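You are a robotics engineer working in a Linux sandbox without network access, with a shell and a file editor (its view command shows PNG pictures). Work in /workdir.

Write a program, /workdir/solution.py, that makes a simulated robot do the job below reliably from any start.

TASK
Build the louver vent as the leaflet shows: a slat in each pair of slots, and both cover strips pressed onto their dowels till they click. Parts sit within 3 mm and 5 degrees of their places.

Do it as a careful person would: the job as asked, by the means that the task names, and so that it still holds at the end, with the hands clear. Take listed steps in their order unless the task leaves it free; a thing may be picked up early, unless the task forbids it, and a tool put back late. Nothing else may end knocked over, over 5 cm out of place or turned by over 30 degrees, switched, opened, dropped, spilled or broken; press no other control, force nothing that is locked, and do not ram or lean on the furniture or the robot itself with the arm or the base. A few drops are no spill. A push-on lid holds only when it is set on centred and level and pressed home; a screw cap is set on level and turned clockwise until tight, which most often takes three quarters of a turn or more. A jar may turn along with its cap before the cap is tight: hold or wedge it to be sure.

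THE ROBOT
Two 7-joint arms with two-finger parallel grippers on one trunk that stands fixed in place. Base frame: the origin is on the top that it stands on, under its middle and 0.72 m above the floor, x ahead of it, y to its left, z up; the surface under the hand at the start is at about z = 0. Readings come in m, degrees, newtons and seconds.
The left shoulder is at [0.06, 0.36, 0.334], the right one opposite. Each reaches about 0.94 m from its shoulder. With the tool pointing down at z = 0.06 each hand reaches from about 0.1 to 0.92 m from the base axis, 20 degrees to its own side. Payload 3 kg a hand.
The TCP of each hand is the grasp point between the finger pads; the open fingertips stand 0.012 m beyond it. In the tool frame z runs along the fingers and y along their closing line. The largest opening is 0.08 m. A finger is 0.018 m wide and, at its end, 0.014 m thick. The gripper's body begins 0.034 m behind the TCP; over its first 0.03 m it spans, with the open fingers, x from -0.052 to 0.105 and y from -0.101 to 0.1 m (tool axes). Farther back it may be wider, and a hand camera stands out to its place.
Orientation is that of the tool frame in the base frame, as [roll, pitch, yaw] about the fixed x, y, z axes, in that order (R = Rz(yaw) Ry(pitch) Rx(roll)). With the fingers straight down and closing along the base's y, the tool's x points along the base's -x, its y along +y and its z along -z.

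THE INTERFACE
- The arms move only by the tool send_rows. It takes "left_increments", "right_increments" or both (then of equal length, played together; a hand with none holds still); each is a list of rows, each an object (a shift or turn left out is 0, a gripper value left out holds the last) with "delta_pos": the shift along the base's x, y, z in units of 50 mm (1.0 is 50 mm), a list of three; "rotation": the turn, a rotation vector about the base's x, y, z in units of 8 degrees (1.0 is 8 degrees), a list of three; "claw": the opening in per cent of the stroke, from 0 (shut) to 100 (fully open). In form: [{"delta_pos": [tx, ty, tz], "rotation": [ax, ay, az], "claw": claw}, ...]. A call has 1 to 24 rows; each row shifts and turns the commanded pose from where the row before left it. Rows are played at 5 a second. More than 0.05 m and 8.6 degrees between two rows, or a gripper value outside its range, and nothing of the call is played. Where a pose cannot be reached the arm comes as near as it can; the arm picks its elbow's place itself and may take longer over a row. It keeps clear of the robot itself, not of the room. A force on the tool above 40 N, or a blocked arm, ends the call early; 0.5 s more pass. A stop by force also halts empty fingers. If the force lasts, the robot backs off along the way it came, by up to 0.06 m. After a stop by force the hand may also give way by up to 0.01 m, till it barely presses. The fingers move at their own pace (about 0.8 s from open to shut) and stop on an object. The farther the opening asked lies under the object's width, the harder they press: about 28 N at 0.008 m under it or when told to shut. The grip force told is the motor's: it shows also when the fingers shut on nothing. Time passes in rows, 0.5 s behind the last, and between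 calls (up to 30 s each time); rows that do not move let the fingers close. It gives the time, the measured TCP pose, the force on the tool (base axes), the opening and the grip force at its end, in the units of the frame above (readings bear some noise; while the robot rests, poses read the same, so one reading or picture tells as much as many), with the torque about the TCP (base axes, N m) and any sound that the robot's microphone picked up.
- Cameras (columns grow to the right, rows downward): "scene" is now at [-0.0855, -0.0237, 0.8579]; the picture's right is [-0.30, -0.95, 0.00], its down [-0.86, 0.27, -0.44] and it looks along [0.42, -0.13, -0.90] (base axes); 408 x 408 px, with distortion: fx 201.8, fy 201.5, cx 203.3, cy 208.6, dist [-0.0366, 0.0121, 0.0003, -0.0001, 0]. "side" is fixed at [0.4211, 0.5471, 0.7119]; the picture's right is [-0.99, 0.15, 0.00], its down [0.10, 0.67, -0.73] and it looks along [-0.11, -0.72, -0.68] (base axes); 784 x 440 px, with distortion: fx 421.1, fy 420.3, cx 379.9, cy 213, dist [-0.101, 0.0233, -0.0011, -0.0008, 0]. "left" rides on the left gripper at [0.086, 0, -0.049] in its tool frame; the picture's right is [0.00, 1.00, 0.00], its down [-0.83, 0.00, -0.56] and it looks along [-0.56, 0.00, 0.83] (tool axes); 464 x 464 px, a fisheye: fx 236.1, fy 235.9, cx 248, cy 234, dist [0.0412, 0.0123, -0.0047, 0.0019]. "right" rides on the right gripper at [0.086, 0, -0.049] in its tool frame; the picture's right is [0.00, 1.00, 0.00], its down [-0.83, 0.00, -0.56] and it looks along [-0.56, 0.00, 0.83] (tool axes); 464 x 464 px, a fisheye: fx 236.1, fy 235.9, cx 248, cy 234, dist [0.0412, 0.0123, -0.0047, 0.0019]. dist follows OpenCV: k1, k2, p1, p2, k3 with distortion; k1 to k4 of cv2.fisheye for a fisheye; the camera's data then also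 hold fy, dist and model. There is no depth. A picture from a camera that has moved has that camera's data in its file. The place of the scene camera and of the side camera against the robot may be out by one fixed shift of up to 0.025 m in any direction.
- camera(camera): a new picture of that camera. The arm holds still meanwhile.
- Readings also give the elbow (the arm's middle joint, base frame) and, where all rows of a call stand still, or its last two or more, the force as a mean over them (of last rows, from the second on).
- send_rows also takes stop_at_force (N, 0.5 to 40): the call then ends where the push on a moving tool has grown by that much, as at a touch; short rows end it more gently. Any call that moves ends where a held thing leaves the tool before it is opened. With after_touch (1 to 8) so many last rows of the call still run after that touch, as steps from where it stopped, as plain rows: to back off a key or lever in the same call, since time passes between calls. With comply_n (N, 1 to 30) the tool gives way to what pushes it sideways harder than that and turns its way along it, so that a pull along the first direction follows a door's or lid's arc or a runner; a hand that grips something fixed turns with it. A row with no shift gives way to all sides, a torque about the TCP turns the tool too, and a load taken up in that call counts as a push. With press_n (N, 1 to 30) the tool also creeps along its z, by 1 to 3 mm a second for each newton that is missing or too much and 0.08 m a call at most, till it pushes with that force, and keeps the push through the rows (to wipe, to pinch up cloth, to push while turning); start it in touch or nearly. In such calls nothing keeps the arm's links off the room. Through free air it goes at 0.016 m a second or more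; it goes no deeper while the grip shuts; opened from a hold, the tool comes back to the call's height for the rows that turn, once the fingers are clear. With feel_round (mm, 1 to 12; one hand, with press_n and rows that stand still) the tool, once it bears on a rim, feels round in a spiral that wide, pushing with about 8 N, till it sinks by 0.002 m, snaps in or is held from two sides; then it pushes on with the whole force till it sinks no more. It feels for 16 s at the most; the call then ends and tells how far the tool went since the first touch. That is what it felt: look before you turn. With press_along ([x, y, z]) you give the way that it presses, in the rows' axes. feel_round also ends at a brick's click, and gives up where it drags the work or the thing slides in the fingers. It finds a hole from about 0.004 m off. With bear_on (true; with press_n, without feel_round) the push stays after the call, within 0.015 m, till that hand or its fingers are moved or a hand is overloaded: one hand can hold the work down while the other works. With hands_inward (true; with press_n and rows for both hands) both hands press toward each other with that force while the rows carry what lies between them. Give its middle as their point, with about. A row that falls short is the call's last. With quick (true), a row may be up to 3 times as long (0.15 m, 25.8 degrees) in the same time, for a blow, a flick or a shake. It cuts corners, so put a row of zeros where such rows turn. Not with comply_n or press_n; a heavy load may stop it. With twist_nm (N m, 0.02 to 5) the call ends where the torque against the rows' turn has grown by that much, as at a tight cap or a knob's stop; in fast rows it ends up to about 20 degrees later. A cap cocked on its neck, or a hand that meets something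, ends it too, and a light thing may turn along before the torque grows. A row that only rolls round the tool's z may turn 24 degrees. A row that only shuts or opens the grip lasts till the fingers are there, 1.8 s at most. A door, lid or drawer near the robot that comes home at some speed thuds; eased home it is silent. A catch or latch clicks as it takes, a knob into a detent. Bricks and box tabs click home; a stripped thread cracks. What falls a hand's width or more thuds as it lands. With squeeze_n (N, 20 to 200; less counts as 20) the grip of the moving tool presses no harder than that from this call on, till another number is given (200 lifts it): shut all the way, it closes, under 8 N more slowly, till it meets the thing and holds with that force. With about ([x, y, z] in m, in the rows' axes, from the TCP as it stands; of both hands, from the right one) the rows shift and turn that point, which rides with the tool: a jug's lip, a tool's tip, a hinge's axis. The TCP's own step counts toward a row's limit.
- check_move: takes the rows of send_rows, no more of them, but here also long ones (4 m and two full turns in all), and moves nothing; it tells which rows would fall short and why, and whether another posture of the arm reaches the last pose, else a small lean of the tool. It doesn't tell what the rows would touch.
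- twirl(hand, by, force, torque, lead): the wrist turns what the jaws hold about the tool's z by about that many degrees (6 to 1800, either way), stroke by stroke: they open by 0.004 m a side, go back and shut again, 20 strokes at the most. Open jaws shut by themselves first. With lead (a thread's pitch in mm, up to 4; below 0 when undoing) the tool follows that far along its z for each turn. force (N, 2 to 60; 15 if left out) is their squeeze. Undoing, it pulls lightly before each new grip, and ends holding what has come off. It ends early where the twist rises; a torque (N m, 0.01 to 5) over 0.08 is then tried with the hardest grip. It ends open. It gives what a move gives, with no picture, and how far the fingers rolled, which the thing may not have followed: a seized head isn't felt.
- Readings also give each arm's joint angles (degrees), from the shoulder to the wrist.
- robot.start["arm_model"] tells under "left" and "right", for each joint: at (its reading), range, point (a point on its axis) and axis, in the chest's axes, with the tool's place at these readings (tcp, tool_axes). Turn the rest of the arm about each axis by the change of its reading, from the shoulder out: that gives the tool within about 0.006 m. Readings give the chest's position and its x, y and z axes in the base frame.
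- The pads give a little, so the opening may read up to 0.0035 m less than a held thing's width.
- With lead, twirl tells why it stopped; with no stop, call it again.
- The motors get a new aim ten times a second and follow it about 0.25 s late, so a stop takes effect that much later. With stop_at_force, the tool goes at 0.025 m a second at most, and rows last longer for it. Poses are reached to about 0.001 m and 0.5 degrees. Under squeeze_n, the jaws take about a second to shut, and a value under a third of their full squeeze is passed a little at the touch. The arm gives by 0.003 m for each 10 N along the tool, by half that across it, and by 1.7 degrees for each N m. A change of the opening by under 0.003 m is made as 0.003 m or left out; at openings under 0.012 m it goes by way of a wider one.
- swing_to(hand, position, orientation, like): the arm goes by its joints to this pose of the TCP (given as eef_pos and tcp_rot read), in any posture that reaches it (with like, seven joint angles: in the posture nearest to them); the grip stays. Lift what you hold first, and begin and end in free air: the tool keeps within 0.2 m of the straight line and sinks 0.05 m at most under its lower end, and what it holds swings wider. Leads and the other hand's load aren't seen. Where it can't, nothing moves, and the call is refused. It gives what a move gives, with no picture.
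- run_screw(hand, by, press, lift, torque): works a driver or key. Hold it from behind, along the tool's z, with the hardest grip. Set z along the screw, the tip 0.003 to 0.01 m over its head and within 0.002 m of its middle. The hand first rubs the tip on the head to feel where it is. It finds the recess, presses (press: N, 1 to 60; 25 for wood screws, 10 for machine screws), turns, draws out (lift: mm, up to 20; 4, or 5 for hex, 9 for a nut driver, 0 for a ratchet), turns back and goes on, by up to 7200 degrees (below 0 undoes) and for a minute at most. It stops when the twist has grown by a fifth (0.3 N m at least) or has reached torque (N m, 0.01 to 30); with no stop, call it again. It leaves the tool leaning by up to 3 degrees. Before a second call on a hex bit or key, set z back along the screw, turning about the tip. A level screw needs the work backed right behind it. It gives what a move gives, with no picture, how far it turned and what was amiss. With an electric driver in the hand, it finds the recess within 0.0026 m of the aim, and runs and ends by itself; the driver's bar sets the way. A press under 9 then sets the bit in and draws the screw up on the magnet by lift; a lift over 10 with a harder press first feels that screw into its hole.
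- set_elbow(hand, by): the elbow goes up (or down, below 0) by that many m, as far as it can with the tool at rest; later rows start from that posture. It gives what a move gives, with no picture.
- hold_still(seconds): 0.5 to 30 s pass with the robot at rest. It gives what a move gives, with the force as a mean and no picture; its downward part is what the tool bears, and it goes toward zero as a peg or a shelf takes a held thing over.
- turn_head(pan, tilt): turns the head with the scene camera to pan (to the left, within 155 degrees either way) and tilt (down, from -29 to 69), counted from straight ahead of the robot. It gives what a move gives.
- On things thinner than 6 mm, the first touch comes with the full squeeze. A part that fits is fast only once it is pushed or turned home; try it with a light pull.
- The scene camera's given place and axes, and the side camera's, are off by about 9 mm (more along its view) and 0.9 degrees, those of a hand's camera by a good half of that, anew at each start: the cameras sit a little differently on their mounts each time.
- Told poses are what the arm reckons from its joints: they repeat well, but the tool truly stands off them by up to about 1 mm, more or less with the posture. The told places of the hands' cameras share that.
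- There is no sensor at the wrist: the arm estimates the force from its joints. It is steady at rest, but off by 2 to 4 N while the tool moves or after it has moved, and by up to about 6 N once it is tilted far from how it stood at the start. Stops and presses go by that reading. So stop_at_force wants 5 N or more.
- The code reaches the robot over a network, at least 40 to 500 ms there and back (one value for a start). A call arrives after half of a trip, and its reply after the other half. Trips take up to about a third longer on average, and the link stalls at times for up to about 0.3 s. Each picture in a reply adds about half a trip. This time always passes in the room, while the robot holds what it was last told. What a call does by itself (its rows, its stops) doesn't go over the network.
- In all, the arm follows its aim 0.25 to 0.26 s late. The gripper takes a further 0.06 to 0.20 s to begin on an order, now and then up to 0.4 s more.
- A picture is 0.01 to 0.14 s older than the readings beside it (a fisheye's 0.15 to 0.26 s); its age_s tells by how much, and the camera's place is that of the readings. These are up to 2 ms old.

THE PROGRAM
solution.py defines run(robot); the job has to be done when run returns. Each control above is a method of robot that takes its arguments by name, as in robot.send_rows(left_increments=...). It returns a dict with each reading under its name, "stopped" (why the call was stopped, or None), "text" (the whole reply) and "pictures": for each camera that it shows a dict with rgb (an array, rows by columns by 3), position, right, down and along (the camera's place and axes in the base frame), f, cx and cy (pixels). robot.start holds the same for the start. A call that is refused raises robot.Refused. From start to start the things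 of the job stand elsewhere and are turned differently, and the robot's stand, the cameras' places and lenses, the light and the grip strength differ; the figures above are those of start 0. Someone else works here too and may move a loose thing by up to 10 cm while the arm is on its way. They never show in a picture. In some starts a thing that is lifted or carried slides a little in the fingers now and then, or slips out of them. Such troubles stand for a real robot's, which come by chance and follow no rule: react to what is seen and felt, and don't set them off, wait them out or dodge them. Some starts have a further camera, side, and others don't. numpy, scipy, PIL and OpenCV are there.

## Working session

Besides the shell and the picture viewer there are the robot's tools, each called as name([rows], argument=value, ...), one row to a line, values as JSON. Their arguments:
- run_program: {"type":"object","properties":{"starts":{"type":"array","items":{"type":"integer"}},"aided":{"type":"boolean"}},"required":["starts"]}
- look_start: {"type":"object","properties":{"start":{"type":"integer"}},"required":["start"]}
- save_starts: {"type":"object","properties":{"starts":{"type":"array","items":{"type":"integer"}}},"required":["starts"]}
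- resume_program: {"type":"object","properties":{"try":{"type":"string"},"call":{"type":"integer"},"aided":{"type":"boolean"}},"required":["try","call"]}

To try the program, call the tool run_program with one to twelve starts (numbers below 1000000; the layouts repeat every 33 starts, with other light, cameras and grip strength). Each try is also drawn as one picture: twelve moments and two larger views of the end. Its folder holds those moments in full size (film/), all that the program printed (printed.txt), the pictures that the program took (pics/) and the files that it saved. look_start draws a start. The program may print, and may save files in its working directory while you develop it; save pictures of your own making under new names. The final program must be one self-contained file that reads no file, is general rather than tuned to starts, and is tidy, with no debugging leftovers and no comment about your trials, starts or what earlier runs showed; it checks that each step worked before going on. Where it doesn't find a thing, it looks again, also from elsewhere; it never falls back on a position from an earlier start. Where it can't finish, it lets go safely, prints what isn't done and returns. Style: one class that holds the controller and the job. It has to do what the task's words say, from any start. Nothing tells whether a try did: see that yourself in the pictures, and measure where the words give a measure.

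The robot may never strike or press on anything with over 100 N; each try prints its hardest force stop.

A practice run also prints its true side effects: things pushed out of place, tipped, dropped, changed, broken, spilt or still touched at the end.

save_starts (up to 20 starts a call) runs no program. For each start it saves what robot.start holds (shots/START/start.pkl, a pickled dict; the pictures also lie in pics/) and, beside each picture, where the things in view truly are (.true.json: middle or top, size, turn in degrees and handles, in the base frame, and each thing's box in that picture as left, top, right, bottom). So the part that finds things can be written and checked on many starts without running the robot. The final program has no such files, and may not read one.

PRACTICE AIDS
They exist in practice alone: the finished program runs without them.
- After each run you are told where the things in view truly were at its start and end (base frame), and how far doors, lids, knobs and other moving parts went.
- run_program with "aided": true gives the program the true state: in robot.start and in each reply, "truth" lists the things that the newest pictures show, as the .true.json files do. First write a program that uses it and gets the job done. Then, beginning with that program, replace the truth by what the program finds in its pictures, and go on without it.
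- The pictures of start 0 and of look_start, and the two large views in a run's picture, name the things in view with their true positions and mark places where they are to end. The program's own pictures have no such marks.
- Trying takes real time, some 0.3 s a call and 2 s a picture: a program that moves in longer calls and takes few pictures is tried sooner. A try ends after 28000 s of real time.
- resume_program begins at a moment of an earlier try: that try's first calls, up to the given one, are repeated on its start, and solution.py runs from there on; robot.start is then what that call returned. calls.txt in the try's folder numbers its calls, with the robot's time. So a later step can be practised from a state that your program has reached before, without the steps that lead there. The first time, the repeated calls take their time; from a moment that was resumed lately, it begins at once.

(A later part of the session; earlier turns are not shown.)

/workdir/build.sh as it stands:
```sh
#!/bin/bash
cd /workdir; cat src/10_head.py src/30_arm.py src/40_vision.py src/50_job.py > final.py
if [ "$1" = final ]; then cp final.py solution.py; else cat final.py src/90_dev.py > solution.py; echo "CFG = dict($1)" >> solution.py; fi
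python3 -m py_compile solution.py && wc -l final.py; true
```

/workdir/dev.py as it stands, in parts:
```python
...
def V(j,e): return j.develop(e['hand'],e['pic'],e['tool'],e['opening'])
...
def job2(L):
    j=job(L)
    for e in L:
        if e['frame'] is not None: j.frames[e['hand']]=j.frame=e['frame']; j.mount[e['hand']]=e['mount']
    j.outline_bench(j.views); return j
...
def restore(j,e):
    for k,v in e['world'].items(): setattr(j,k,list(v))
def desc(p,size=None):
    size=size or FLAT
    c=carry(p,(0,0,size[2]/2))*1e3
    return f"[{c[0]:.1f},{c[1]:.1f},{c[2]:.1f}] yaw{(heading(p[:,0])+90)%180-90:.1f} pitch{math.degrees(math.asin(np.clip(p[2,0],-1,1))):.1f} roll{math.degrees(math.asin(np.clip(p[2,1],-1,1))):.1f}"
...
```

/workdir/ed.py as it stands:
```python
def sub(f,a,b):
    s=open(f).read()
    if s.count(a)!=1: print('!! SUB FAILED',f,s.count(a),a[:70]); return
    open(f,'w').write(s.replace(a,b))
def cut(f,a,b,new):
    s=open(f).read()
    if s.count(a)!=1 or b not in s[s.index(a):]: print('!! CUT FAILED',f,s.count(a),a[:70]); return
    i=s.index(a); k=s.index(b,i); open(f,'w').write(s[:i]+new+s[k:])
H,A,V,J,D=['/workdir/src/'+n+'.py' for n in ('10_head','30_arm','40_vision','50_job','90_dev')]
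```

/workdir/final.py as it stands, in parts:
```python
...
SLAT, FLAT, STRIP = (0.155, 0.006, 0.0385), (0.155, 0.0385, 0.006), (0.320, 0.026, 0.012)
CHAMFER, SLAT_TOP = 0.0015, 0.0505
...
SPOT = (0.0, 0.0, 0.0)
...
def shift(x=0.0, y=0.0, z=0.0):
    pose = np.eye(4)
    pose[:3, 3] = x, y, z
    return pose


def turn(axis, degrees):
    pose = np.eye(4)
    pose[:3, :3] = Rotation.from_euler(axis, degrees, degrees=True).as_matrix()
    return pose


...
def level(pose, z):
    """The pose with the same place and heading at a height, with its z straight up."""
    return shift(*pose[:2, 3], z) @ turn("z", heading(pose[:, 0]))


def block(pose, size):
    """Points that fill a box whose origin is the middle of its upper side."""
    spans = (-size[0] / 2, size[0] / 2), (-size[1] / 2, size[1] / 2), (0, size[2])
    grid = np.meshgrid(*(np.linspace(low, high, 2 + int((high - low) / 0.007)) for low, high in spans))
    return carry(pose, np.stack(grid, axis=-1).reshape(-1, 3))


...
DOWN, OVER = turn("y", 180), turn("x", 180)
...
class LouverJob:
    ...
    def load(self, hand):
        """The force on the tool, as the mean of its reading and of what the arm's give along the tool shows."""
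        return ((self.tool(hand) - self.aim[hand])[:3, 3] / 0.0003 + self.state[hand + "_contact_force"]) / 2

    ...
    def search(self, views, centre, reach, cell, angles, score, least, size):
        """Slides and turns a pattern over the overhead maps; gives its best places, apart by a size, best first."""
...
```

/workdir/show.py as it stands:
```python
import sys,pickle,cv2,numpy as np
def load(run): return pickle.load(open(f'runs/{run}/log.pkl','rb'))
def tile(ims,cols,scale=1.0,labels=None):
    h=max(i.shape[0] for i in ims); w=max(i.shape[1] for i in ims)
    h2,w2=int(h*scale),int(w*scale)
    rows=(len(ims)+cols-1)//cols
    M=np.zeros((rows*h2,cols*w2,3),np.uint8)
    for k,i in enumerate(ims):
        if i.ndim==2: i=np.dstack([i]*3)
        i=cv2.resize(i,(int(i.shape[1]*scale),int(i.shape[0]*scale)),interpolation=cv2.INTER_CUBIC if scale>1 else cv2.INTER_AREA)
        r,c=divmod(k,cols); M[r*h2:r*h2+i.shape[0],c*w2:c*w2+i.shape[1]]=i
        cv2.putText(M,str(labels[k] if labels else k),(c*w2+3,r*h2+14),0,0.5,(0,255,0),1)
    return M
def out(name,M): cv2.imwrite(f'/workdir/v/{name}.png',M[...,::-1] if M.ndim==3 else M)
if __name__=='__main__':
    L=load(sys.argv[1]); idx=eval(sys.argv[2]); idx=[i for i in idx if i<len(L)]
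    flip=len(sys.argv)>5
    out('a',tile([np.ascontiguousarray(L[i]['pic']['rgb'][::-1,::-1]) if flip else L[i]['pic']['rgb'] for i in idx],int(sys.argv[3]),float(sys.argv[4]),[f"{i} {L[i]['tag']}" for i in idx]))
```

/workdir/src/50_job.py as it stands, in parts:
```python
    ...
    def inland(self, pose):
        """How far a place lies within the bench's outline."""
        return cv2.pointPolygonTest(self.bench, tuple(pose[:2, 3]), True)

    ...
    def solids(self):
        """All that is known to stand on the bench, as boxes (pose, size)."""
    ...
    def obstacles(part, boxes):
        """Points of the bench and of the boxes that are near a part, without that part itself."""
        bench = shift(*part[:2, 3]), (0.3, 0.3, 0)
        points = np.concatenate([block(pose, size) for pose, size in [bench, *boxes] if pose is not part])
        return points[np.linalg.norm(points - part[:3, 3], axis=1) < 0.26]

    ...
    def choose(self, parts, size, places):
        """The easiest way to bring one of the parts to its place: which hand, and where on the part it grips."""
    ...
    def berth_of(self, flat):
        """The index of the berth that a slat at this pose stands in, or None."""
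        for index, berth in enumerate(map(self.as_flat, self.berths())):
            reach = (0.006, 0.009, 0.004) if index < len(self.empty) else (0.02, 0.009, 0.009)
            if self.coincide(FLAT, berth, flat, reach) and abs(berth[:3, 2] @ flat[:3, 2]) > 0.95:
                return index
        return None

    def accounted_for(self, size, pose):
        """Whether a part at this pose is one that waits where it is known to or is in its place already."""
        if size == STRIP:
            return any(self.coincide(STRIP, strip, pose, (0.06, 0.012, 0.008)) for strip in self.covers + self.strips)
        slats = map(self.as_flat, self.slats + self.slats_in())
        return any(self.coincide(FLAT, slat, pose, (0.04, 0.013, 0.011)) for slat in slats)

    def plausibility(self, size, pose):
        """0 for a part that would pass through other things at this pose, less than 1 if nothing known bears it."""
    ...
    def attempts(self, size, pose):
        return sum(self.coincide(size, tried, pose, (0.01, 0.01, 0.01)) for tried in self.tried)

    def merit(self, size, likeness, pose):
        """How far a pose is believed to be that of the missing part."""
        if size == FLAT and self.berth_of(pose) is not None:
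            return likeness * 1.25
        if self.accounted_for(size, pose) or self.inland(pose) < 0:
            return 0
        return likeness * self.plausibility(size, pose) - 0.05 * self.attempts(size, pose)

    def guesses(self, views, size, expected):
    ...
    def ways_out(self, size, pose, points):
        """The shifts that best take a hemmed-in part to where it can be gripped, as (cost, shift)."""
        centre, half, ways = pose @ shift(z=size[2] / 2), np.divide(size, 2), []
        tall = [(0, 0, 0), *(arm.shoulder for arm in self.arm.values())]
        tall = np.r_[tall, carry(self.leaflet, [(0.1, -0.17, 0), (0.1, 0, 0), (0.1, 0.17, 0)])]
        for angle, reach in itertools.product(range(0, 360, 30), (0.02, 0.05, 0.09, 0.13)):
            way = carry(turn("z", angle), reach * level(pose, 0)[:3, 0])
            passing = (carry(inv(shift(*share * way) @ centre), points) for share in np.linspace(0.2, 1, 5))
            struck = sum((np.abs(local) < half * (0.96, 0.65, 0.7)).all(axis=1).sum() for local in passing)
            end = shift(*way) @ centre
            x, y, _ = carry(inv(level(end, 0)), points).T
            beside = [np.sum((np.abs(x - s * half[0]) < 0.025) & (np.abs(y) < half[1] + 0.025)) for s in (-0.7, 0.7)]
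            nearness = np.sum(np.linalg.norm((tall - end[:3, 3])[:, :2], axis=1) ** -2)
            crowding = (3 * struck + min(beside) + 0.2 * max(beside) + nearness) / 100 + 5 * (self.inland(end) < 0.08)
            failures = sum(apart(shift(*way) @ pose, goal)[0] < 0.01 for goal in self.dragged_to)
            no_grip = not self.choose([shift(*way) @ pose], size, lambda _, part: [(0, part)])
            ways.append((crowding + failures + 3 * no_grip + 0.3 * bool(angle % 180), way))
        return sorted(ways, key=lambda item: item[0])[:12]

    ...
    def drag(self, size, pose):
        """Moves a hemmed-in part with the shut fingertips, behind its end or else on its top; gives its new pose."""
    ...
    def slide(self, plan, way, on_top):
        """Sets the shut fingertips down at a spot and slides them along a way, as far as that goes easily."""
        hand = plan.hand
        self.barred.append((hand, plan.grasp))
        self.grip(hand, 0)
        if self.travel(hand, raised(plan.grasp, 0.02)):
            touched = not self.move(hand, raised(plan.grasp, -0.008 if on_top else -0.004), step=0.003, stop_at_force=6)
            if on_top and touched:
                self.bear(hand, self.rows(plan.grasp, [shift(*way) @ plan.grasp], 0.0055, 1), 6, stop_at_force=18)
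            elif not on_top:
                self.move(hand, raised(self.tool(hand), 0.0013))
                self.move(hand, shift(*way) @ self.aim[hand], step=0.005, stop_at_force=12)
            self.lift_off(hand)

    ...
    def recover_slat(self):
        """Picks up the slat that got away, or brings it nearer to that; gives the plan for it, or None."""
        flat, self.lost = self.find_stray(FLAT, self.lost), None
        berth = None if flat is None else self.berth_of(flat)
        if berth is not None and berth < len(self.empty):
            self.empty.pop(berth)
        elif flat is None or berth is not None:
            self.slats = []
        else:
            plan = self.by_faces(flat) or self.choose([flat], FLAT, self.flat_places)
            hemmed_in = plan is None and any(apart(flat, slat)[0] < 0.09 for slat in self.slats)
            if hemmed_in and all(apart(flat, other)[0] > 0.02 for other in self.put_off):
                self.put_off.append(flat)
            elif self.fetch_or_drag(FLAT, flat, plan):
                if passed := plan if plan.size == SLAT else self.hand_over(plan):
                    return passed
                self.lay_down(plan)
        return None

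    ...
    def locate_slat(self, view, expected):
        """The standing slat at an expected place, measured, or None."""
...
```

```bash
cd /workdir && cat > e87.py <<'E'
from ed import *
sub(J,'''        if berth is not None and berth < len(self.empty):
            self.empty.pop(berth)
        elif flat is None or berth is not None:
            self.slats = []
        else:
''','''        if flat is None:
            self.slats = []
        elif berth is not None and berth < len(self.empty):
            self.empty.pop(berth)
        elif berth is not None:
            self.slats.append(level(flat @ shift(z=FLAT[2] / 2), SLAT_TOP) @ OVER)
        else:
''')
E
python3 e87.py; cat > q80.py <<'E'
from dev import *
L=load('060_start184'); j=job2(L)
for ks in (154,168,182):
    flat=L[ks]['stray'][2]; restore(j,L[ks]); exp=level(flat @ shift(z=FLAT[2] / 2), SLAT_TOP) @ OVER
    print(ks,j.berth_of(flat),len(j.empty),len(j.slats),desc(exp,SLAT))
    for k in [k for k,e in enumerate(L) if e['tag']=='fetch' and k>140][:7]:
        r=j.locate_slat(V(j,L[k]),exp); print('  ',k,None if r is None else desc(r,SLAT))
# all groove findings so far
for r in sorted(glob.glob('runs/0[456]*_start*')):
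    if not os.path.exists(r+'/log.pkl'): continue
    ev=open(r+'/events.txt').read() if os.path.exists(r+'/events.txt') else ''
    if '!! stray' not in ev: continue
    try: L=load(r[5:]); j=job2(L)
    except Exception as x: continue
    for k,e in enumerate(L):
        if 'stray' in e and e['stray'][0]==FLAT and e['stray'][2] is not None:
            restore(j,e); b=j.berth_of(e['stray'][2])
            if b is not None and b>=len(j.empty): print(r[5:],k,len(j.slats),len(j.empty),desc(e['stray'][2]))
E
timeout 550 python3 q80.py
```

```text
154 3 2 0 [586.7,262.3,31.2] yaw39.5 pitch0.0 roll0.0
   145 [585.5,263.8,31.2] yaw39.1 pitch0.0 roll0.0
   150 [580.7,259.3,31.2] yaw38.8 pitch0.0 roll0.0
   159 [579.2,258.8,31.2] yaw39.2 pitch0.0 roll0.0
   164 None
   173 [587.0,264.3,31.2] yaw38.8 pitch0.0 roll0.0
   178 None
   187 None
168 3 2 0 [585.9,263.1,31.2] yaw38.9 pitch0.0 roll0.0
   145 [585.4,263.7,31.2] yaw39.1 pitch0.0 roll0.0
   150 [580.8,259.3,31.2] yaw38.9 pitch0.0 roll0.0
   159 [578.9,258.6,31.3] yaw39.2 pitch0.0 roll0.0
   164 None
   173 [587.0,264.3,31.2] yaw38.8 pitch0.0 roll0.0
   178 None
   187 None
182 3 2 0 [586.0,263.1,31.3] yaw38.8 pitch0.0 roll0.0
   145 [585.4,263.7,31.2] yaw39.1 pitch0.0 roll0.0
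   150 [580.8,259.3,31.2] yaw38.9 pitch0.0 roll0.0
   159 [578.6,258.4,31.3] yaw39.2 pitch0.0 roll0.0
   164 None
   173 [587.0,264.3,31.3] yaw38.8 pitch0.0 roll0.0
   178 None
   187 None
041_start101 30 4 5 [554.6,345.3,30.8] yaw-27.2 pitch0.8 roll-81.2
041_start103 81 1 3 [297.0,-369.2,31.2] yaw-25.2 pitch-0.7 roll-88.5
041_start103 90 1 3 [296.9,-369.2,31.2] yaw-25.6 pitch0.3 roll-88.4
041_start103 99 1 3 [296.6,-372.2,31.5] yaw-25.9 pitch1.0 roll81.8
041_start103 108 1 3 [296.5,-368.3,31.2] yaw-25.7 pitch-0.8 roll-88.0
041_start103 117 1 3 [296.5,-367.2,30.0] yaw-25.9 pitch0.4 roll-84.6
044_start105 20 7 8 [460.1,-368.7,32.4] yaw-26.2 pitch-0.5 roll-85.6
044_start105 86 3 4 [476.2,314.5,31.9] yaw-26.6 pitch1.1 roll-84.3
044_start105 107 0 1 [406.7,-476.7,33.0] yaw-26.7 pitch0.9 roll-86.7
044_start107 59 4 5 [469.8,259.8,31.6] yaw-36.6 pitch0.9 roll-85.0
044_start108 48 7 8 [306.1,159.3,32.3] yaw-12.6 pitch0.4 roll-86.1
044_start108 58 7 8 [305.9,159.6,32.1] yaw-12.3 pitch-0.8 roll-86.6
044_start108 103 0 1 [343.1,-432.3,32.5] yaw15.0 pitch-1.9 roll-81.7
044_start109 46 6 7 [474.3,-505.5,31.9] yaw-24.5 pitch-0.2 roll-83.2
044_start111 55 3 4 [500.8,388.3,28.3] yaw31.6 pitch1.8 roll-71.8
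046_start100 139 2 4 [466.9,416.9,33.6] yaw1.7 pitch0.3 roll-86.2
046_start102 54 1 2 [372.6,433.2,32.7] yaw-17.4 pitch1.3 roll-81.4
046_start102 80 0 1 [362.2,395.2,31.6] yaw-17.0 pitch0.3 roll-82.7
046_start103 52 7 9 [332.5,-296.6,30.7] yaw-25.2 pitch-0.3 roll-83.9
046_start103 62 7 9 [331.5,-296.1,32.2] yaw-26.0 pitch0.6 roll-81.3
046_start103 72 7 9 [331.2,-296.1,31.0] yaw-25.9 pitch0.6 roll-81.8
046_start105 17 8 9 [476.7,-335.9,29.0] yaw-26.0 pitch-1.5 roll-85.5
046_start105 116 0 2 [417.7,-486.4,31.2] yaw-26.1 pitch-1.6 roll85.8
046_start107 27 5 6 [470.1,257.3,29.9] yaw-36.7 pitch0.5 roll85.3
046_start108 17 8 9 [382.5,-586.7,33.2] yaw15.4 pitch-1.0 roll-80.2
046_start108 27 8 9 [383.4,-586.4,32.5] yaw15.1 pitch1.0 roll-81.7
046_start108 56 7 8 [307.2,160.5,32.1] yaw-12.4 pitch0.3 roll-83.1
046_start109 17 8 9 [505.9,-434.4,32.7] yaw-22.9 pitch-2.3 roll-75.5
046_start109 61 6 7 [474.4,-505.4,31.5] yaw-25.0 pitch1.0 roll-84.0
047_start115 41 0 1 [547.3,-511.3,37.5] yaw26.2 pitch-3.6 roll-85.1
047_start116 30 4 5 [344.4,318.7,33.9] yaw10.3 pitch-0.2 roll-86.1
047_start119 38 1 2 [390.1,452.2,33.1] yaw-29.3 pitch-0.3 roll-80.0
048_start103 42 0 1 [279.1,-408.9,32.0] yaw-25.7 pitch0.7 roll84.4
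048_start108 35 2 3 [362.3,-508.9,33.2] yaw14.7 pitch0.1 roll-86.8
048_start120 20 7 8 [427.0,-359.3,30.0] yaw13.0 pitch0.6 roll-84.5
049_start101 29 4 5 [553.2,346.4,31.0] yaw-27.4 pitch0.2 roll-80.6
049_start102 17 8 9 [458.5,-214.4,32.6] yaw-0.3 pitch0.4 roll-82.2
049_start102 42 3 4 [459.4,-373.6,32.2] yaw0.5 pitch-1.5 roll-81.4
049_start104 35 2 3 [470.4,368.5,33.1] yaw-23.7 pitch0.9 roll-85.1
049_start107 29 4 5 [469.6,260.5,31.5] yaw-36.9 pitch1.3 roll-84.1
049_start111 26 5 6 [549.1,315.0,24.1] yaw33.4 pitch-1.1 roll-79.9
049_start111 45 2 3 [524.6,350.3,25.8] yaw31.9 pitch3.0 roll-78.8
049_start116 29 4 5 [343.5,318.7,33.7] yaw10.1 pitch-0.4 roll-86.7
049_start116 48 1 2 [457.3,-488.4,31.8] yaw0.2 pitch-0.6 roll-83.0
050_start124 27 5 6 [324.5,-392.2,32.4] yaw-6.5 pitch0.1 roll-87.3
050_start124 49 1 2 [381.5,345.9,30.9] yaw-40.2 pitch-0.1 roll-87.1
050_start132 40 0 1 [254.0,-522.9,32.4] yaw-34.4 pitch-0.6 roll84.6
050_start148 33 3 4 [332.0,286.8,33.0] yaw-0.6 pitch-0.1 roll-89.0
054_start167 39 1 2 [412.6,-414.5,32.1] yaw-3.2 pitch0.8 roll-87.8
054_start168 20 7 8 [458.2,-254.1,32.4] yaw0.3 pitch-0.3 roll-84.1
054_start168 34 6 7 [459.3,-293.7,31.8] yaw0.2 pitch-0.1 roll-83.2
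054_start168 47 5 6 [348.6,358.3,33.1] yaw-18.0 pitch-0.9 roll-82.3
054_start171 32 3 4 [493.9,350.8,32.1] yaw-26.7 pitch0.3 roll-84.4
054_start172 29 4 5 [401.3,375.6,31.3] yaw-13.5 pitch-0.1 roll-84.9
054_start172 39 4 5 [399.9,375.7,30.8] yaw-13.0 pitch0.4 roll-84.4
055_start110 22 6 7 [442.2,295.0,25.4] yaw3.4 pitch-0.3 roll-79.7
055_start113 30 5 6 [347.1,288.2,32.9] yaw40.4 pitch0.1 roll-86.0
055_start119 26 5 6 [425.6,-347.7,31.5] yaw8.0 pitch-2.2 roll-87.0
055_start119 39 4 5 [331.8,347.1,31.6] yaw-29.7 pitch1.4 roll-80.2
055_start127 26 6 7 [647.8,-340.0,32.2] yaw72.0 pitch0.3 roll-83.0
060_start113 93 1 3 [372.1,-470.5,31.4] yaw-14.2 pitch1.8 roll79.7
060_start184 154 0 2 [586.7,262.3,34.6] yaw39.5 pitch-0.7 roll-81.2
060_start184 168 0 2 [585.9,263.1,36.4] yaw38.9 pitch0.5 roll-79.3
060_start184 182 0 2 [586.0,263.1,36.3] yaw38.8 pitch0.1 roll-81.1
060_start184 196 0 2 [586.4,262.7,35.1] yaw39.3 pitch-0.3 roll-81.1
060_start184 210 0 2 [586.1,263.0,35.5] yaw39.0 pitch-0.2 roll-81.3
060_start184 224 0 2 [586.2,263.1,35.5] yaw39.2 pitch-0.2 roll-81.5
```

```bash
cd /workdir && cat > e88.py <<'E'
from ed import *
sub(J,'''            return likeness * 1.25
        if self.accounted_for(size, pose) or self.inland(pose) < 0:
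            return 0
        return likeness * self.plausibility(size, pose) - 0.05 * self.attempts(size, pose)
''','''            belief = 1.25
        elif self.accounted_for(size, pose) or self.inland(pose) < 0:
            belief = 0
        else:
            belief = self.plausibility(size, pose)
        return likeness * belief - 0.05 * self.attempts(size, pose)
''')
sub(J,"-0.008 if on_top else -0.004), step=0.003,","-0.008 if on_top else -0.004), step=0.002,")
E
python3 e88.py; cat > q81.py <<'E'
from dev import *
import re
# strip drags seen so far, with the present choice
for r in sorted(glob.glob('runs/0[345]*_start*')):
    ev=open(r+'/events.txt').read() if os.path.exists(r+'/events.txt') else ''
    if '!! drag' not in ev or '!! laid' not in ev and 'recover_strip' not in ev and 'fetch_strip' not in ev: continue
    lines=ev.split('\n'); k=None; done=0
    for i,l in enumerate(lines):
        m=re.search(r'look#(\d+)',l)
        if m: k=int(m[1])
        if l.startswith('!! drag') and done<1:
            L=load(r[5:]); e=L[k]
            if 'stray' not in e or e['stray'][0]!=STRIP or e['stray'][2] is None: continue
            j=job2(L); restore(j,e); p=e['stray'][2]; done+=1; print(r[5:],k,desc(p,STRIP),end=' ')
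            j.slide=lambda plan,way,on_top: print('|',plan.hand[0],'top' if on_top else 'END',np.round(way[:2]*1e3).astype(int),end=' ')
            for _ in range(2): j.drag(STRIP,p)
            print(flush=True)
E
timeout 550 python3 q81.py
```

```text
032_start8 70 [588.3,-74.5,21.6] yaw-87.9 pitch1.6 roll80.5 | r END [ -5 145] | r END [ -4 105] 
052_start147 22 [127.0,116.2,6.0] yaw-74.1 pitch0.0 roll0.0 | l END [-10  34] | l END [-18  63] 
```

```bash
cd /workdir && cat > q82.py <<'E'
from dev import *
from multiprocessing import Pool
import random
L=load('060_start181'); j=job2(L); restore(j,[e for e in L if e['tag']=='fetch'][-1]); j.strips=[]; j.covers=[]; j.slats=[]
rnd=random.Random(1); cases=[]; n=0
while len(cases)<14 and n<400:
    t=shift(rnd.uniform(0.0,0.3),rnd.uniform(-0.32,0.25),0.012)@turn('z',90+rnd.uniform(-35,35))@DOWN
    pts=block(t,STRIP)
    if np.hypot(pts[:,0],pts[:,1]).min()<0.05 or any(np.linalg.norm(pts[:,:2]-a.shoulder[:2],axis=1).min()<0.1 for a in j.arm.values()) or j.plausibility(STRIP,t)==0: continue
    n+=1
    if not j.choose([t],STRIP,functools.partial(j.strip_places,1)): cases.append(t)
print(n,len(cases))
def sim(p):
    out=[desc(p,STRIP)[:30]]; j.dragged_to=[]; j.barred=[]; t=time.time()
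    for n in range(6):
        if j.choose([p],STRIP,functools.partial(j.strip_places,1)): out.append('OK'); break
        act=[]; j.slide=lambda plan,way,on_top: (j.barred.append((plan.hand,plan.grasp)),act.append((plan,way,on_top)))
        j.drag(STRIP,p)
        if not act: out.append('none'); break
        plan,way,on_top=act[0]; d=np.linalg.norm(way); u=way/max(d,1e-9); along=abs(u@p[:3,0])>0.98
        got=d-0.007 if not on_top else 0.22*d if along else min(0.011,0.6*d)
        out.append(f"{'t' if on_top else 'E'}{np.round(way[:2]*1e3).astype(int).tolist()}"); p=shift(*got*u)@p
    return ' '.join(out)+f' {time.time()-t:.0f}s'
with Pool(2) as P:
    for s in P.imap(sim,cases): print(s,flush=True)
E
OMP_NUM_THREADS=1 timeout 570 python3 q82.py
```

```text
400 10
[292.1,-9.1,6.0] yaw89.4 pitch E[1, 65] OK 3s
[51.7,130.2,6.0] yaw-64.3 pitc E[-28, 59] OK 4s
[298.7,-6.7,6.0] yaw-87.6 pitc E[-3, 65] OK 3s
[297.6,-155.5,6.0] yaw89.5 pit E[-1, -65] OK 4s
[94.6,107.4,6.0] yaw-62.9 pitc E[-48, 93] OK 3s
[165.6,-314.8,6.0] yaw-71.5 pi t[127, -26] E[21, -62] none 12s
[285.6,154.3,6.0] yaw-85.5 pit t[-125, -10] OK 2s
[73.6,125.0,6.0] yaw-61.6 pitc E[-31, 57] OK 3s
[294.1,-74.3,6.0] yaw87.9 pitc E[-5, -145] OK 3s
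[291.3,-47.7,6.0] yaw-87.6 pit E[-4, 105] OK 3s
```

```bash
cd /workdir && cat > q83.py <<'E'
from dev import *
L=load('060_start181'); j=job2(L); restore(j,[e for e in L if e['tag']=='fetch'][-1]); j.strips=[]; j.covers=[]; j.slats=[]
p=shift(0.1656,-0.3148,0.012)@turn('z',-71.5)@DOWN
p=shift(0.0108,-0.002)@p
pts=j.obstacles(p,j.solids()); pts=pts[pts[:,2]>0.003]
ch=j.choose
def spy(parts,size,places):
    r=ch(parts,size,places)
    if size==SPOT: print('   ',np.round(places.args[0][:2]*1e3),None if r is None else (r.hand,round(r.cost,2),np.round(r.part[:2,3]*1e3)))
    return r
j.choose=spy
for c,w in j.ways_out(STRIP,p,pts): print(round(c,2),np.round(w[:2]*1e3))
j.slide=lambda plan,way,on_top: print('|',plan.hand[0],'top' if on_top else 'END',np.round(way[:2]*1e3).astype(int))
j.drag(STRIP,p)
E
python3 q83.py
```

```text
0.6 [-41. 123.]
0.66 [-29.  85.]
0.66 [127. -26.]
0.68 [123.  41.]
0.71 [86. 97.]
0.72 [ 88. -18.]
0.73 [85. 29.]
0.76 [60. 67.]
0.76 [-16.  47.]
0.77 [ 26. 127.]
0.82 [18. 88.]
0.83 [47. 16.]
    [-41. 123.] ('left', np.float64(7.23), array([ 136., -195.]))
    [-29.  85.] ('left', np.float64(4.73), array([ 136., -195.]))
    [127. -26.] ('left', np.float64(5.38), array([ 136., -195.]))
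    [123.  41.] ('left', np.float64(5.38), array([ 136., -195.]))
    [86. 97.] ('left', np.float64(5.38), array([ 136., -195.]))
    [ 88. -18.] ('left', np.float64(4.7), array([ 136., -195.]))
    [85. 29.] ('left', np.float64(4.7), array([ 136., -195.]))
    [60. 67.] ('left', np.float64(4.7), array([ 136., -195.]))
    [-16.  47.] ('left', np.float64(4.02), array([ 136., -195.]))
    [ 26. 127.] ('left', np.float64(5.41), array([ 136., -195.]))
    [18. 88.] ('left', np.float64(4.7), array([ 136., -195.]))
    [47. 16.] ('left', np.float64(4.02), array([ 136., -195.]))
| l top [-40 119]
```

```bash
cd /workdir && sed -i 's/+ 3 \* no_grip/+ 6 * no_grip/' src/50_job.py && OMP_NUM_THREADS=1 timeout 300 python3 q82.py && OMP_NUM_THREADS=1 timeout 270 python3 q79.py | head -10; ./build.sh "limit=3500,hard=0.45,seed=2,kinds='fffsl'"; python3 lint.py
```

```text
400 10
[292.1,-9.1,6.0] yaw89.4 pitch E[1, 65] OK 3s
[51.7,130.2,6.0] yaw-64.3 pitc E[-28, 59] OK 4s
[298.7,-6.7,6.0] yaw-87.6 pitc E[-3, 65] OK 3s
[297.6,-155.5,6.0] yaw89.5 pit E[-1, -65] OK 4s
[94.6,107.4,6.0] yaw-62.9 pitc E[-48, 93] OK 3s
[165.6,-314.8,6.0] yaw-71.5 pi t[127, -26] t[127, -26] t[119, 40] t[113, 38] t[49, -10] E[21, -62] 26s
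[285.6,154.3,6.0] yaw-85.5 pit t[-125, -10] OK 2s
[73.6,125.0,6.0] yaw-61.6 pitc E[-31, 57] OK 4s
[294.1,-74.3,6.0] yaw87.9 pitc E[-5, -145] OK 3s
[291.3,-47.7,6.0] yaw-87.6 pit E[-4, 105] OK 3s
060_122#41 [467.7,259.0,3.0] yaw-6.9 pitc t[5, 6] t[28, 12] t[18, 8] OK 23s
060_122#150 [444.2,245.1,3.0] yaw0.1 pitch t[-108, 62] t[-23, 39] E[-65, 0] OK 24s
060_122#189 [402.2,241.6,3.0] yaw0.2 pitch E[-145, 0] blk OK 8s
060_184#64 [388.3,194.7,3.0] yaw-0.4 pitc t[1, 125] t[0, 50] OK 15s
060_184#125 [492.9,-258.1,3.0] yaw-5.9 pit E[65, -7] OK 9s
060_189#49 [479.2,-267.3,3.0] yaw-1.9 pit t[24, -44] OK 8s
060_189#82 [455.5,197.5,3.0] yaw-4.5 pitc E[-145, 11] OK 8s
060_183#38 [396.1,204.0,3.0] yaw-1.3 pitc t[1, 50] OK 7s
060_183#68 [525.9,-265.7,3.0] yaw2.0 pitc t[-23, -44] OK 9s
060_127#27 [564.3,-231.2,3.0] yaw45.6 pit E[-101, -104] OK 8s
1547 final.py
unknown attrs set() unused methods {'__init__', 'run'}
unused top [] long 0
Traceback (most recent call last):
  File "/workdir/q79.py", line 24, in <module>
    for s in P.imap(sim,CASES): print(s,flush=True)
                                ~~~~~^^^^^^^^^^^^^^
BrokenPipeError: [Errno 32] Broken pipe
Exception ignored on flushing sys.stdout:
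BrokenPipeError: [Errno 32] Broken pipe
```

run_program(starts=[184,122,189,183,103,109,168,172])

```text
start 184: the program ran to its end; ended at 1474 s after 838 calls; force stops 0; side effects: none; picture: runs/061_start184/film.png
truly, at the start (base frame, m): louver slat middle [0.509, 0.357, 0.031], turned -52.0 degrees; louver slat middle [0.534, 0.325, 0.031], turned -52.0 degrees; louver slat middle [0.558, 0.293, 0.031], turned -52.0 degrees; louver slat middle [0.583, 0.261, 0.031], turned -52.0 degrees; louver slat middle [0.437, -0.292, 0.031], turned -112.0 degrees; louver slat middle [0.422, -0.329, 0.031], turned -112.0 degrees; louver slat middle [0.407, -0.366, 0.031], turned -112.0 degrees; louver slat middle [0.392, -0.403, 0.031], turned -112.0 degrees; louver slat middle [0.378, -0.44, 0.031], turned -112.0 degrees; cover strip middle [0.148, 0.057, 0.006], turned 94.0 degrees; cover strip middle [0.276, 0.035, 0.006], turned 85.0 degrees; slat stand middle [0.407, -0.366, 0.012], turned -22.0 degrees; leaflet middle [0.701, -0.045, 0.133], turned -86.0 degrees; slat stand middle [0.546, 0.309, 0.012], turned 38.0 degrees; louver frame middle [0.445, -0.03, 0.023], turned -90.0 degrees; folding rule middle [0.73, -0.5, 0.017], turned -80.0 degrees
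truly, at the end (base frame, m): louver slat middle [0.445, -0.001, 0.02], turned 90.0 degrees; louver slat middle [0.446, -0.029, 0.02], turned -90.0 degrees; louver slat middle [0.446, -0.057, 0.02], turned -90.0 degrees; louver slat middle [0.446, 0.083, 0.02], turned -90.0 degrees; louver slat middle [0.446, -0.141, 0.02], turned -90.0 degrees; louver slat middle [0.445, -0.113, 0.02], turned -90.0 degrees; louver slat middle [0.445, -0.085, 0.02], turned -90.0 degrees; louver slat middle [0.446, 0.027, 0.02], turned -90.0 degrees; louver slat middle [0.446, 0.055, 0.02], turned -90.0 degrees; cover strip middle [0.362, -0.029, 0.042], turned 90.0 degrees; cover strip middle [0.528, -0.029, 0.042], turned 90.0 degrees
empty [] covers 2 forced 4 189s insert_slat x; 246s hand_over x; 354s insert_slat x; 558s insert_slat x; 609s hand_over x; 746s insert_slat x; 849s insert_slat x; 966s take x

start 122: the program ran to its end; ended at 2361 s after 1385 calls; force stops 0; side effects: none; picture: runs/061_start122/film.png
truly, at the start (base frame, m): louver slat middle [0.449, 0.447, 0.031], turned -81.0 degrees; louver slat middle [0.455, 0.408, 0.031], turned -81.0 degrees; louver slat middle [0.461, 0.368, 0.031], turned -81.0 degrees; louver slat middle [0.468, 0.329, 0.031], turned -81.0 degrees; louver slat middle [0.552, -0.279, 0.031], turned -116.0 degrees; louver slat middle [0.535, -0.315, 0.031], turned -116.0 degrees; louver slat middle [0.518, -0.351, 0.031], turned -116.0 degrees; louver slat middle [0.5, -0.387, 0.031], turned -116.0 degrees; louver slat middle [0.483, -0.423, 0.031], turned -116.0 degrees; cover strip middle [0.12, 0.001, 0.006], turned -79.0 degrees; cover strip middle [0.275, 0.091, 0.006], turned -90.0 degrees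; slat stand middle [0.518, -0.351, 0.012], turned -26.0 degrees; leaflet middle [0.701, 0.081, 0.133], turned -83.0 degrees; folding rule middle [0.73, -0.45, 0.017], turned -80.0 degrees; louver frame middle [0.445, 0.02, 0.023], turned -90.0 degrees; slat stand middle [0.458, 0.388, 0.012], turned 9.0 degrees
truly, at the end (base frame, m): louver slat middle [0.445, 0.105, 0.02], turned -90.0 degrees; louver slat middle [0.445, 0.133, 0.02], turned 90.0 degrees; louver slat middle [0.446, 0.021, 0.02], turned -90.0 degrees; louver slat middle [0.446, -0.007, 0.02], turned -90.0 degrees; louver slat middle [0.445, -0.091, 0.02], turned -90.0 degrees; louver slat middle [0.446, -0.063, 0.02], turned -90.0 degrees; louver slat middle [0.445, -0.035, 0.02], turned 90.0 degrees; louver slat middle [0.446, 0.049, 0.02], turned -90.0 degrees; louver slat middle [0.445, 0.077, 0.02], turned -90.0 degrees; cover strip middle [0.362, 0.021, 0.042], turned -90.0 degrees; cover strip middle [0.528, 0.021, 0.042], turned -90.0 degrees
empty [] covers 2 forced 5 180s insert_slat x; 315s insert_slat x; 546s insert_slat x; 648s insert_slat x; 882s insert_slat x; 964s stray#72 none; 1168s stray#95 none; 1297s stray#111 none

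start 189: the program ran to its end; ended at 1236 s after 834 calls; force stops 0; side effects: none; picture: runs/061_start189/film.png
truly, at the start (base frame, m): louver slat middle [0.575, 0.391, 0.031], turned -120.0 degrees; louver slat middle [0.555, 0.357, 0.031], turned -120.0 degrees; louver slat middle [0.535, 0.322, 0.031], turned -120.0 degrees; louver slat middle [0.515, 0.288, 0.031], turned -120.0 degrees; louver slat middle [0.344, -0.278, 0.031], turned -83.0 degrees; louver slat middle [0.349, -0.318, 0.031], turned -83.0 degrees; louver slat middle [0.354, -0.358, 0.031], turned -83.0 degrees; louver slat middle [0.359, -0.397, 0.031], turned -83.0 degrees; louver slat middle [0.364, -0.437, 0.031], turned -83.0 degrees; cover strip middle [0.149, 0.096, 0.006], turned -106.0 degrees; cover strip middle [0.255, -0.024, 0.006], turned -87.0 degrees; leaflet middle [0.692, -0.075, 0.133], turned -89.0 degrees; slat stand middle [0.354, -0.358, 0.012], turned 7.0 degrees; slat stand middle [0.545, 0.34, 0.012], turned -30.0 degrees; louver frame middle [0.445, -0.03, 0.023], turned -90.0 degrees; folding rule middle [0.73, -0.5, 0.017], turned -80.0 degrees
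truly, at the end (base frame, m): louver slat middle [0.445, 0.027, 0.02], turned -90.0 degrees; louver slat middle [0.445, -0.001, 0.02], turned 90.0 degrees; louver slat middle [0.446, -0.029, 0.02], turned -90.0 degrees; louver slat middle [0.445, -0.057, 0.02], turned -90.0 degrees; louver slat middle [0.446, -0.141, 0.02], turned -90.0 degrees; louver slat middle [0.445, -0.113, 0.02], turned 90.0 degrees; louver slat middle [0.445, -0.085, 0.02], turned -90.0 degrees; louver slat middle [0.446, 0.083, 0.02], turned -90.0 degrees; louver slat middle [0.445, 0.055, 0.02], turned -90.0 degrees; cover strip middle [0.362, -0.029, 0.042], turned -90.0 degrees; cover strip middle [0.528, -0.029, 0.042], turned -90.0 degrees
empty [] covers 2 forced 6 122s insert_slat x; 170s hand_over x; 328s insert_slat x; 383s SLIP; 383s hand_over x; 437s hand_over x; 559s insert_slat x; 674s insert_slat x

start 183: the program ran to its end; ended at 1114 s after 721 calls; force stops 0; side effects: none; picture: runs/061_start183/film.png
truly, at the start (base frame, m): louver slat middle [0.568, 0.331, 0.031], turned -105.0 degrees; louver slat middle [0.557, 0.292, 0.031], turned -105.0 degrees; louver slat middle [0.546, 0.254, 0.031], turned -105.0 degrees; louver slat middle [0.536, 0.215, 0.031], turned -105.0 degrees; louver slat middle [0.432, -0.343, 0.031], turned -122.0 degrees; louver slat middle [0.411, -0.377, 0.031], turned -122.0 degrees; louver slat middle [0.39, -0.411, 0.031], turned -122.0 degrees; louver slat middle [0.37, -0.445, 0.031], turned -122.0 degrees; louver slat middle [0.349, -0.479, 0.031], turned -122.0 degrees; cover strip middle [0.144, 0.034, 0.006], turned 113.0 degrees; cover strip middle [0.257, -0.104, 0.006], turned -90.0 degrees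; leaflet middle [0.7, -0.127, 0.133], turned -89.0 degrees; louver frame middle [0.445, -0.03, 0.023], turned -90.0 degrees; slat stand middle [0.39, -0.411, 0.012], turned -32.0 degrees; slat stand middle [0.552, 0.273, 0.012], turned -15.0 degrees; folding rule middle [0.73, -0.5, 0.017], turned -80.0 degrees
truly, at the end (base frame, m): louver slat middle [0.445, -0.029, 0.02], turned -90.0 degrees; louver slat middle [0.445, -0.057, 0.02], turned -90.0 degrees; louver slat middle [0.446, -0.085, 0.02], turned -90.0 degrees; louver slat middle [0.446, -0.113, 0.02], turned -90.0 degrees; louver slat middle [0.445, -0.141, 0.02], turned -90.0 degrees; louver slat middle [0.445, -0.001, 0.02], turned -90.0 degrees; louver slat middle [0.445, 0.027, 0.02], turned -90.0 degrees; louver slat middle [0.445, 0.055, 0.02], turned 90.0 degrees; louver slat middle [0.445, 0.083, 0.02], turned 90.0 degrees; cover strip middle [0.362, -0.029, 0.042], turned 90.0 degrees; cover strip middle [0.528, -0.029, 0.042], turned -90.0 degrees
empty [] covers 2 forced 4 127s insert_slat x; 343s insert_slat x; 584s insert_slat x; 702s insert_slat x; 751s take x; 1055s swing failed left [0.34 0.36 0.66]

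start 103: the program ran to its end; ended at 996 s after 681 calls; force stops 0; side effects: none; picture: runs/061_start103/film.png
truly, at the start (base frame, m): louver slat middle [0.486, 0.457, 0.031], turned -90.0 degrees; louver slat middle [0.486, 0.417, 0.031], turned -90.0 degrees; louver slat middle [0.486, 0.377, 0.031], turned -90.0 degrees; louver slat middle [0.486, 0.337, 0.031], turned -90.0 degrees; louver slat middle [0.349, -0.263, 0.031], turned -116.0 degrees; louver slat middle [0.332, -0.299, 0.031], turned -116.0 degrees; louver slat middle [0.314, -0.335, 0.031], turned -116.0 degrees; louver slat middle [0.297, -0.371, 0.031], turned -116.0 degrees; louver slat middle [0.28, -0.407, 0.031], turned -116.0 degrees; cover strip middle [0.135, 0.073, 0.006], turned 68.0 degrees; cover strip middle [0.251, 0.025, 0.006], turned -93.0 degrees; leaflet middle [0.687, 0.097, 0.133], turned -87.0 degrees; slat stand middle [0.314, -0.335, 0.012], turned -26.0 degrees; slat stand middle [0.486, 0.397, 0.012], turned 0.0 degrees; folding rule middle [0.73, -0.45, 0.017], turned -80.0 degrees; spring clamp middle [0.751, 0.486, 0.012], turned -98.0 degrees
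truly, at the end (base frame, m): louver slat middle [0.444, 0.105, 0.02], turned -90.0 degrees; louver slat middle [0.444, 0.077, 0.02], turned 90.0 degrees; louver slat middle [0.445, 0.049, 0.02], turned -90.0 degrees; louver slat middle [0.445, 0.021, 0.02], turned -90.0 degrees; louver slat middle [0.444, -0.091, 0.02], turned -90.0 degrees; louver slat middle [0.445, -0.063, 0.02], turned -90.0 degrees; louver slat middle [0.445, -0.035, 0.02], turned -90.0 degrees; louver slat middle [0.445, -0.007, 0.02], turned 90.0 degrees; louver slat middle [0.445, 0.133, 0.02], turned -90.0 degrees; cover strip middle [0.362, 0.02, 0.042], turned 90.0 degrees; cover strip middle [0.528, 0.02, 0.042], turned -90.0 degrees
empty [] covers 2 forced 3 184s insert_slat x; 293s hand_over x; 482s insert_slat x; 593s SLIP; 593s sweep x; 593s insert_slat x; 686s swing failed left [ 0.279 -0.405  0.125]; 689s swing failed left [ 0.279 -0.405  0.125]

start 109: the program ran to its end; ended at 2538 s after 1818 calls; force stops 2, the hardest at 40 N; side effects: none; picture: runs/061_start109/film.png
truly, at the start (base frame, m): louver slat middle [0.445, 0.251, 0.031], turned -74.0 degrees; louver slat middle [0.456, 0.213, 0.031], turned -74.0 degrees; louver slat middle [0.467, 0.174, 0.031], turned -74.0 degrees; louver slat middle [0.478, 0.136, 0.031], turned -74.0 degrees; louver slat middle [0.506, -0.435, 0.031], turned -115.0 degrees; louver slat middle [0.489, -0.471, 0.031], turned -115.0 degrees; louver slat middle [0.472, -0.507, 0.031], turned -115.0 degrees; louver slat middle [0.455, -0.544, 0.031], turned -115.0 degrees; louver slat middle [0.438, -0.58, 0.031], turned -115.0 degrees; cover strip middle [0.112, -0.136, 0.006], turned -77.0 degrees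; cover strip middle [0.223, -0.091, 0.006], turned -86.0 degrees; leaflet middle [0.651, -0.129, 0.133], turned -94.0 degrees; slat stand middle [0.472, -0.507, 0.012], turned -25.0 degrees; louver frame middle [0.395, -0.13, 0.023], turned -90.0 degrees; slat stand middle [0.462, 0.194, 0.012], turned 16.0 degrees; folding rule middle [0.68, -0.6, 0.017], turned -80.0 degrees
truly, at the end (base frame, m): louver slat middle [0.396, -0.129, 0.02], turned -90.0 degrees; louver slat middle [0.396, -0.017, 0.02], turned -90.0 degrees; louver slat middle [0.395, -0.185, 0.02], turned -90.0 degrees; louver slat middle [0.396, -0.045, 0.02], turned 90.0 degrees; louver slat middle [0.395, -0.241, 0.02], turned -90.0 degrees; louver slat middle [0.395, -0.213, 0.02], turned -90.0 degrees; louver slat middle [0.396, -0.157, 0.02], turned 90.0 degrees; louver slat middle [0.396, -0.101, 0.02], turned -90.0 degrees; louver slat middle [0.396, -0.073, 0.02], turned -90.0 degrees; cover strip middle [0.312, -0.129, 0.042], turned -90.0 degrees; cover strip middle [0.478, -0.13, 0.042], turned -90.0 degrees
empty [] covers 2 forced 6 143s insert_slat x; 195s insert_slat x; 285s insert_slat x; 332s HIT grip<take<fetch; 334s take x; 390s insert_slat x; 625s hand_over x; 739s insert_slat x

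start 168: the program ran to its end; ended at 1446 s after 829 calls; force stops 0; side effects: none; picture: runs/061_start168/film.png
truly, at the start (base frame, m): louver slat middle [0.384, 0.471, 0.031], turned -108.0 degrees; louver slat middle [0.372, 0.433, 0.031], turned -108.0 degrees; louver slat middle [0.36, 0.394, 0.031], turned -108.0 degrees; louver slat middle [0.348, 0.356, 0.031], turned -108.0 degrees; louver slat middle [0.459, -0.213, 0.031], turned -90.0 degrees; louver slat middle [0.458, -0.253, 0.031], turned -90.0 degrees; louver slat middle [0.458, -0.293, 0.031], turned -90.0 degrees; louver slat middle [0.458, -0.333, 0.031], turned -90.0 degrees; louver slat middle [0.458, -0.373, 0.031], turned -90.0 degrees; cover strip middle [0.141, 0.124, 0.006], turned -92.0 degrees; cover strip middle [0.264, 0.09, 0.006], turned -81.0 degrees; leaflet middle [0.696, 0.084, 0.133], turned -89.0 degrees; slat stand middle [0.458, -0.293, 0.012], turned 0.0 degrees; folding rule middle [0.73, -0.4, 0.017], turned -80.0 degrees; slat stand middle [0.366, 0.414, 0.012], turned -18.0 degrees; louver frame middle [0.445, 0.07, 0.023], turned -90.0 degrees
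truly, at the end (base frame, m): louver slat middle [0.445, 0.099, 0.02], turned -90.0 degrees; louver slat middle [0.445, 0.127, 0.02], turned -90.0 degrees; louver slat middle [0.445, 0.155, 0.02], turned 90.0 degrees; louver slat middle [0.445, 0.015, 0.02], turned -90.0 degrees; louver slat middle [0.445, -0.041, 0.02], turned -90.0 degrees; louver slat middle [0.445, -0.013, 0.02], turned -90.0 degrees; louver slat middle [0.445, 0.183, 0.02], turned 90.0 degrees; louver slat middle [0.445, 0.043, 0.02], turned -90.0 degrees; louver slat middle [0.445, 0.071, 0.02], turned 90.0 degrees; cover strip middle [0.362, 0.071, 0.042], turned -90.0 degrees; cover strip middle [0.528, 0.071, 0.042], turned -90.0 degrees
empty [] covers 2 forced 6 98s insert_slat x; 296s insert_slat x; 476s insert_slat x; 545s insert_slat x; 733s insert_slat x; 1021s insert_slat x; 1313s swing failed left [0.34 0.36 0.66]

start 172: the program ran to its end; ended at 1532 s after 943 calls; force stops 1, the hardest at 40 N; side effects: none; picture: runs/061_start172/film.png
truly, at the start (base frame, m): louver slat middle [0.43, 0.491, 0.031], turned -104.0 degrees; louver slat middle [0.421, 0.452, 0.031], turned -104.0 degrees; louver slat middle [0.411, 0.413, 0.031], turned -104.0 degrees; louver slat middle [0.401, 0.375, 0.031], turned -104.0 degrees; louver slat middle [0.465, -0.218, 0.031], turned -91.0 degrees; louver slat middle [0.464, -0.258, 0.031], turned -91.0 degrees; louver slat middle [0.464, -0.298, 0.031], turned -91.0 degrees; louver slat middle [0.463, -0.338, 0.031], turned -91.0 degrees; louver slat middle [0.462, -0.378, 0.031], turned -91.0 degrees; cover strip middle [0.174, -0.114, 0.006], turned -129.0 degrees; cover strip middle [0.274, 0.405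, 0.006], turned 89.0 degrees; leaflet middle [0.694, 0.026, 0.133], turned -88.0 degrees; louver frame middle [0.445, 0.07, 0.023], turned -90.0 degrees; slat stand middle [0.416, 0.433, 0.012], turned -14.0 degrees; slat stand middle [0.464, -0.298, 0.012], turned -1.0 degrees; folding rule middle [0.73, -0.4, 0.017], turned -80.0 degrees
truly, at the end (base frame, m): louver slat middle [0.445, 0.155, 0.02], turned 90.0 degrees; louver slat middle [0.445, 0.127, 0.02], turned -90.0 degrees; louver slat middle [0.445, 0.099, 0.02], turned 90.0 degrees; louver slat middle [0.445, 0.071, 0.02], turned 90.0 degrees; louver slat middle [0.445, -0.041, 0.02], turned -90.0 degrees; louver slat middle [0.445, -0.013, 0.02], turned -90.0 degrees; louver slat middle [0.445, 0.015, 0.02], turned -90.0 degrees; louver slat middle [0.445, 0.043, 0.02], turned 90.0 degrees; louver slat middle [0.445, 0.183, 0.02], turned -90.0 degrees; cover strip middle [0.362, 0.071, 0.042], turned -90.0 degrees; cover strip middle [0.528, 0.07, 0.042], turned 90.0 degrees
empty [] covers 2 forced 7 125s insert_slat x; 178s hand_over x; 180s SLIP; 232s hand_over x; 358s insert_slat x; 470s insert_slat x; 519s hand_over x; 641s insert_slat x
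```

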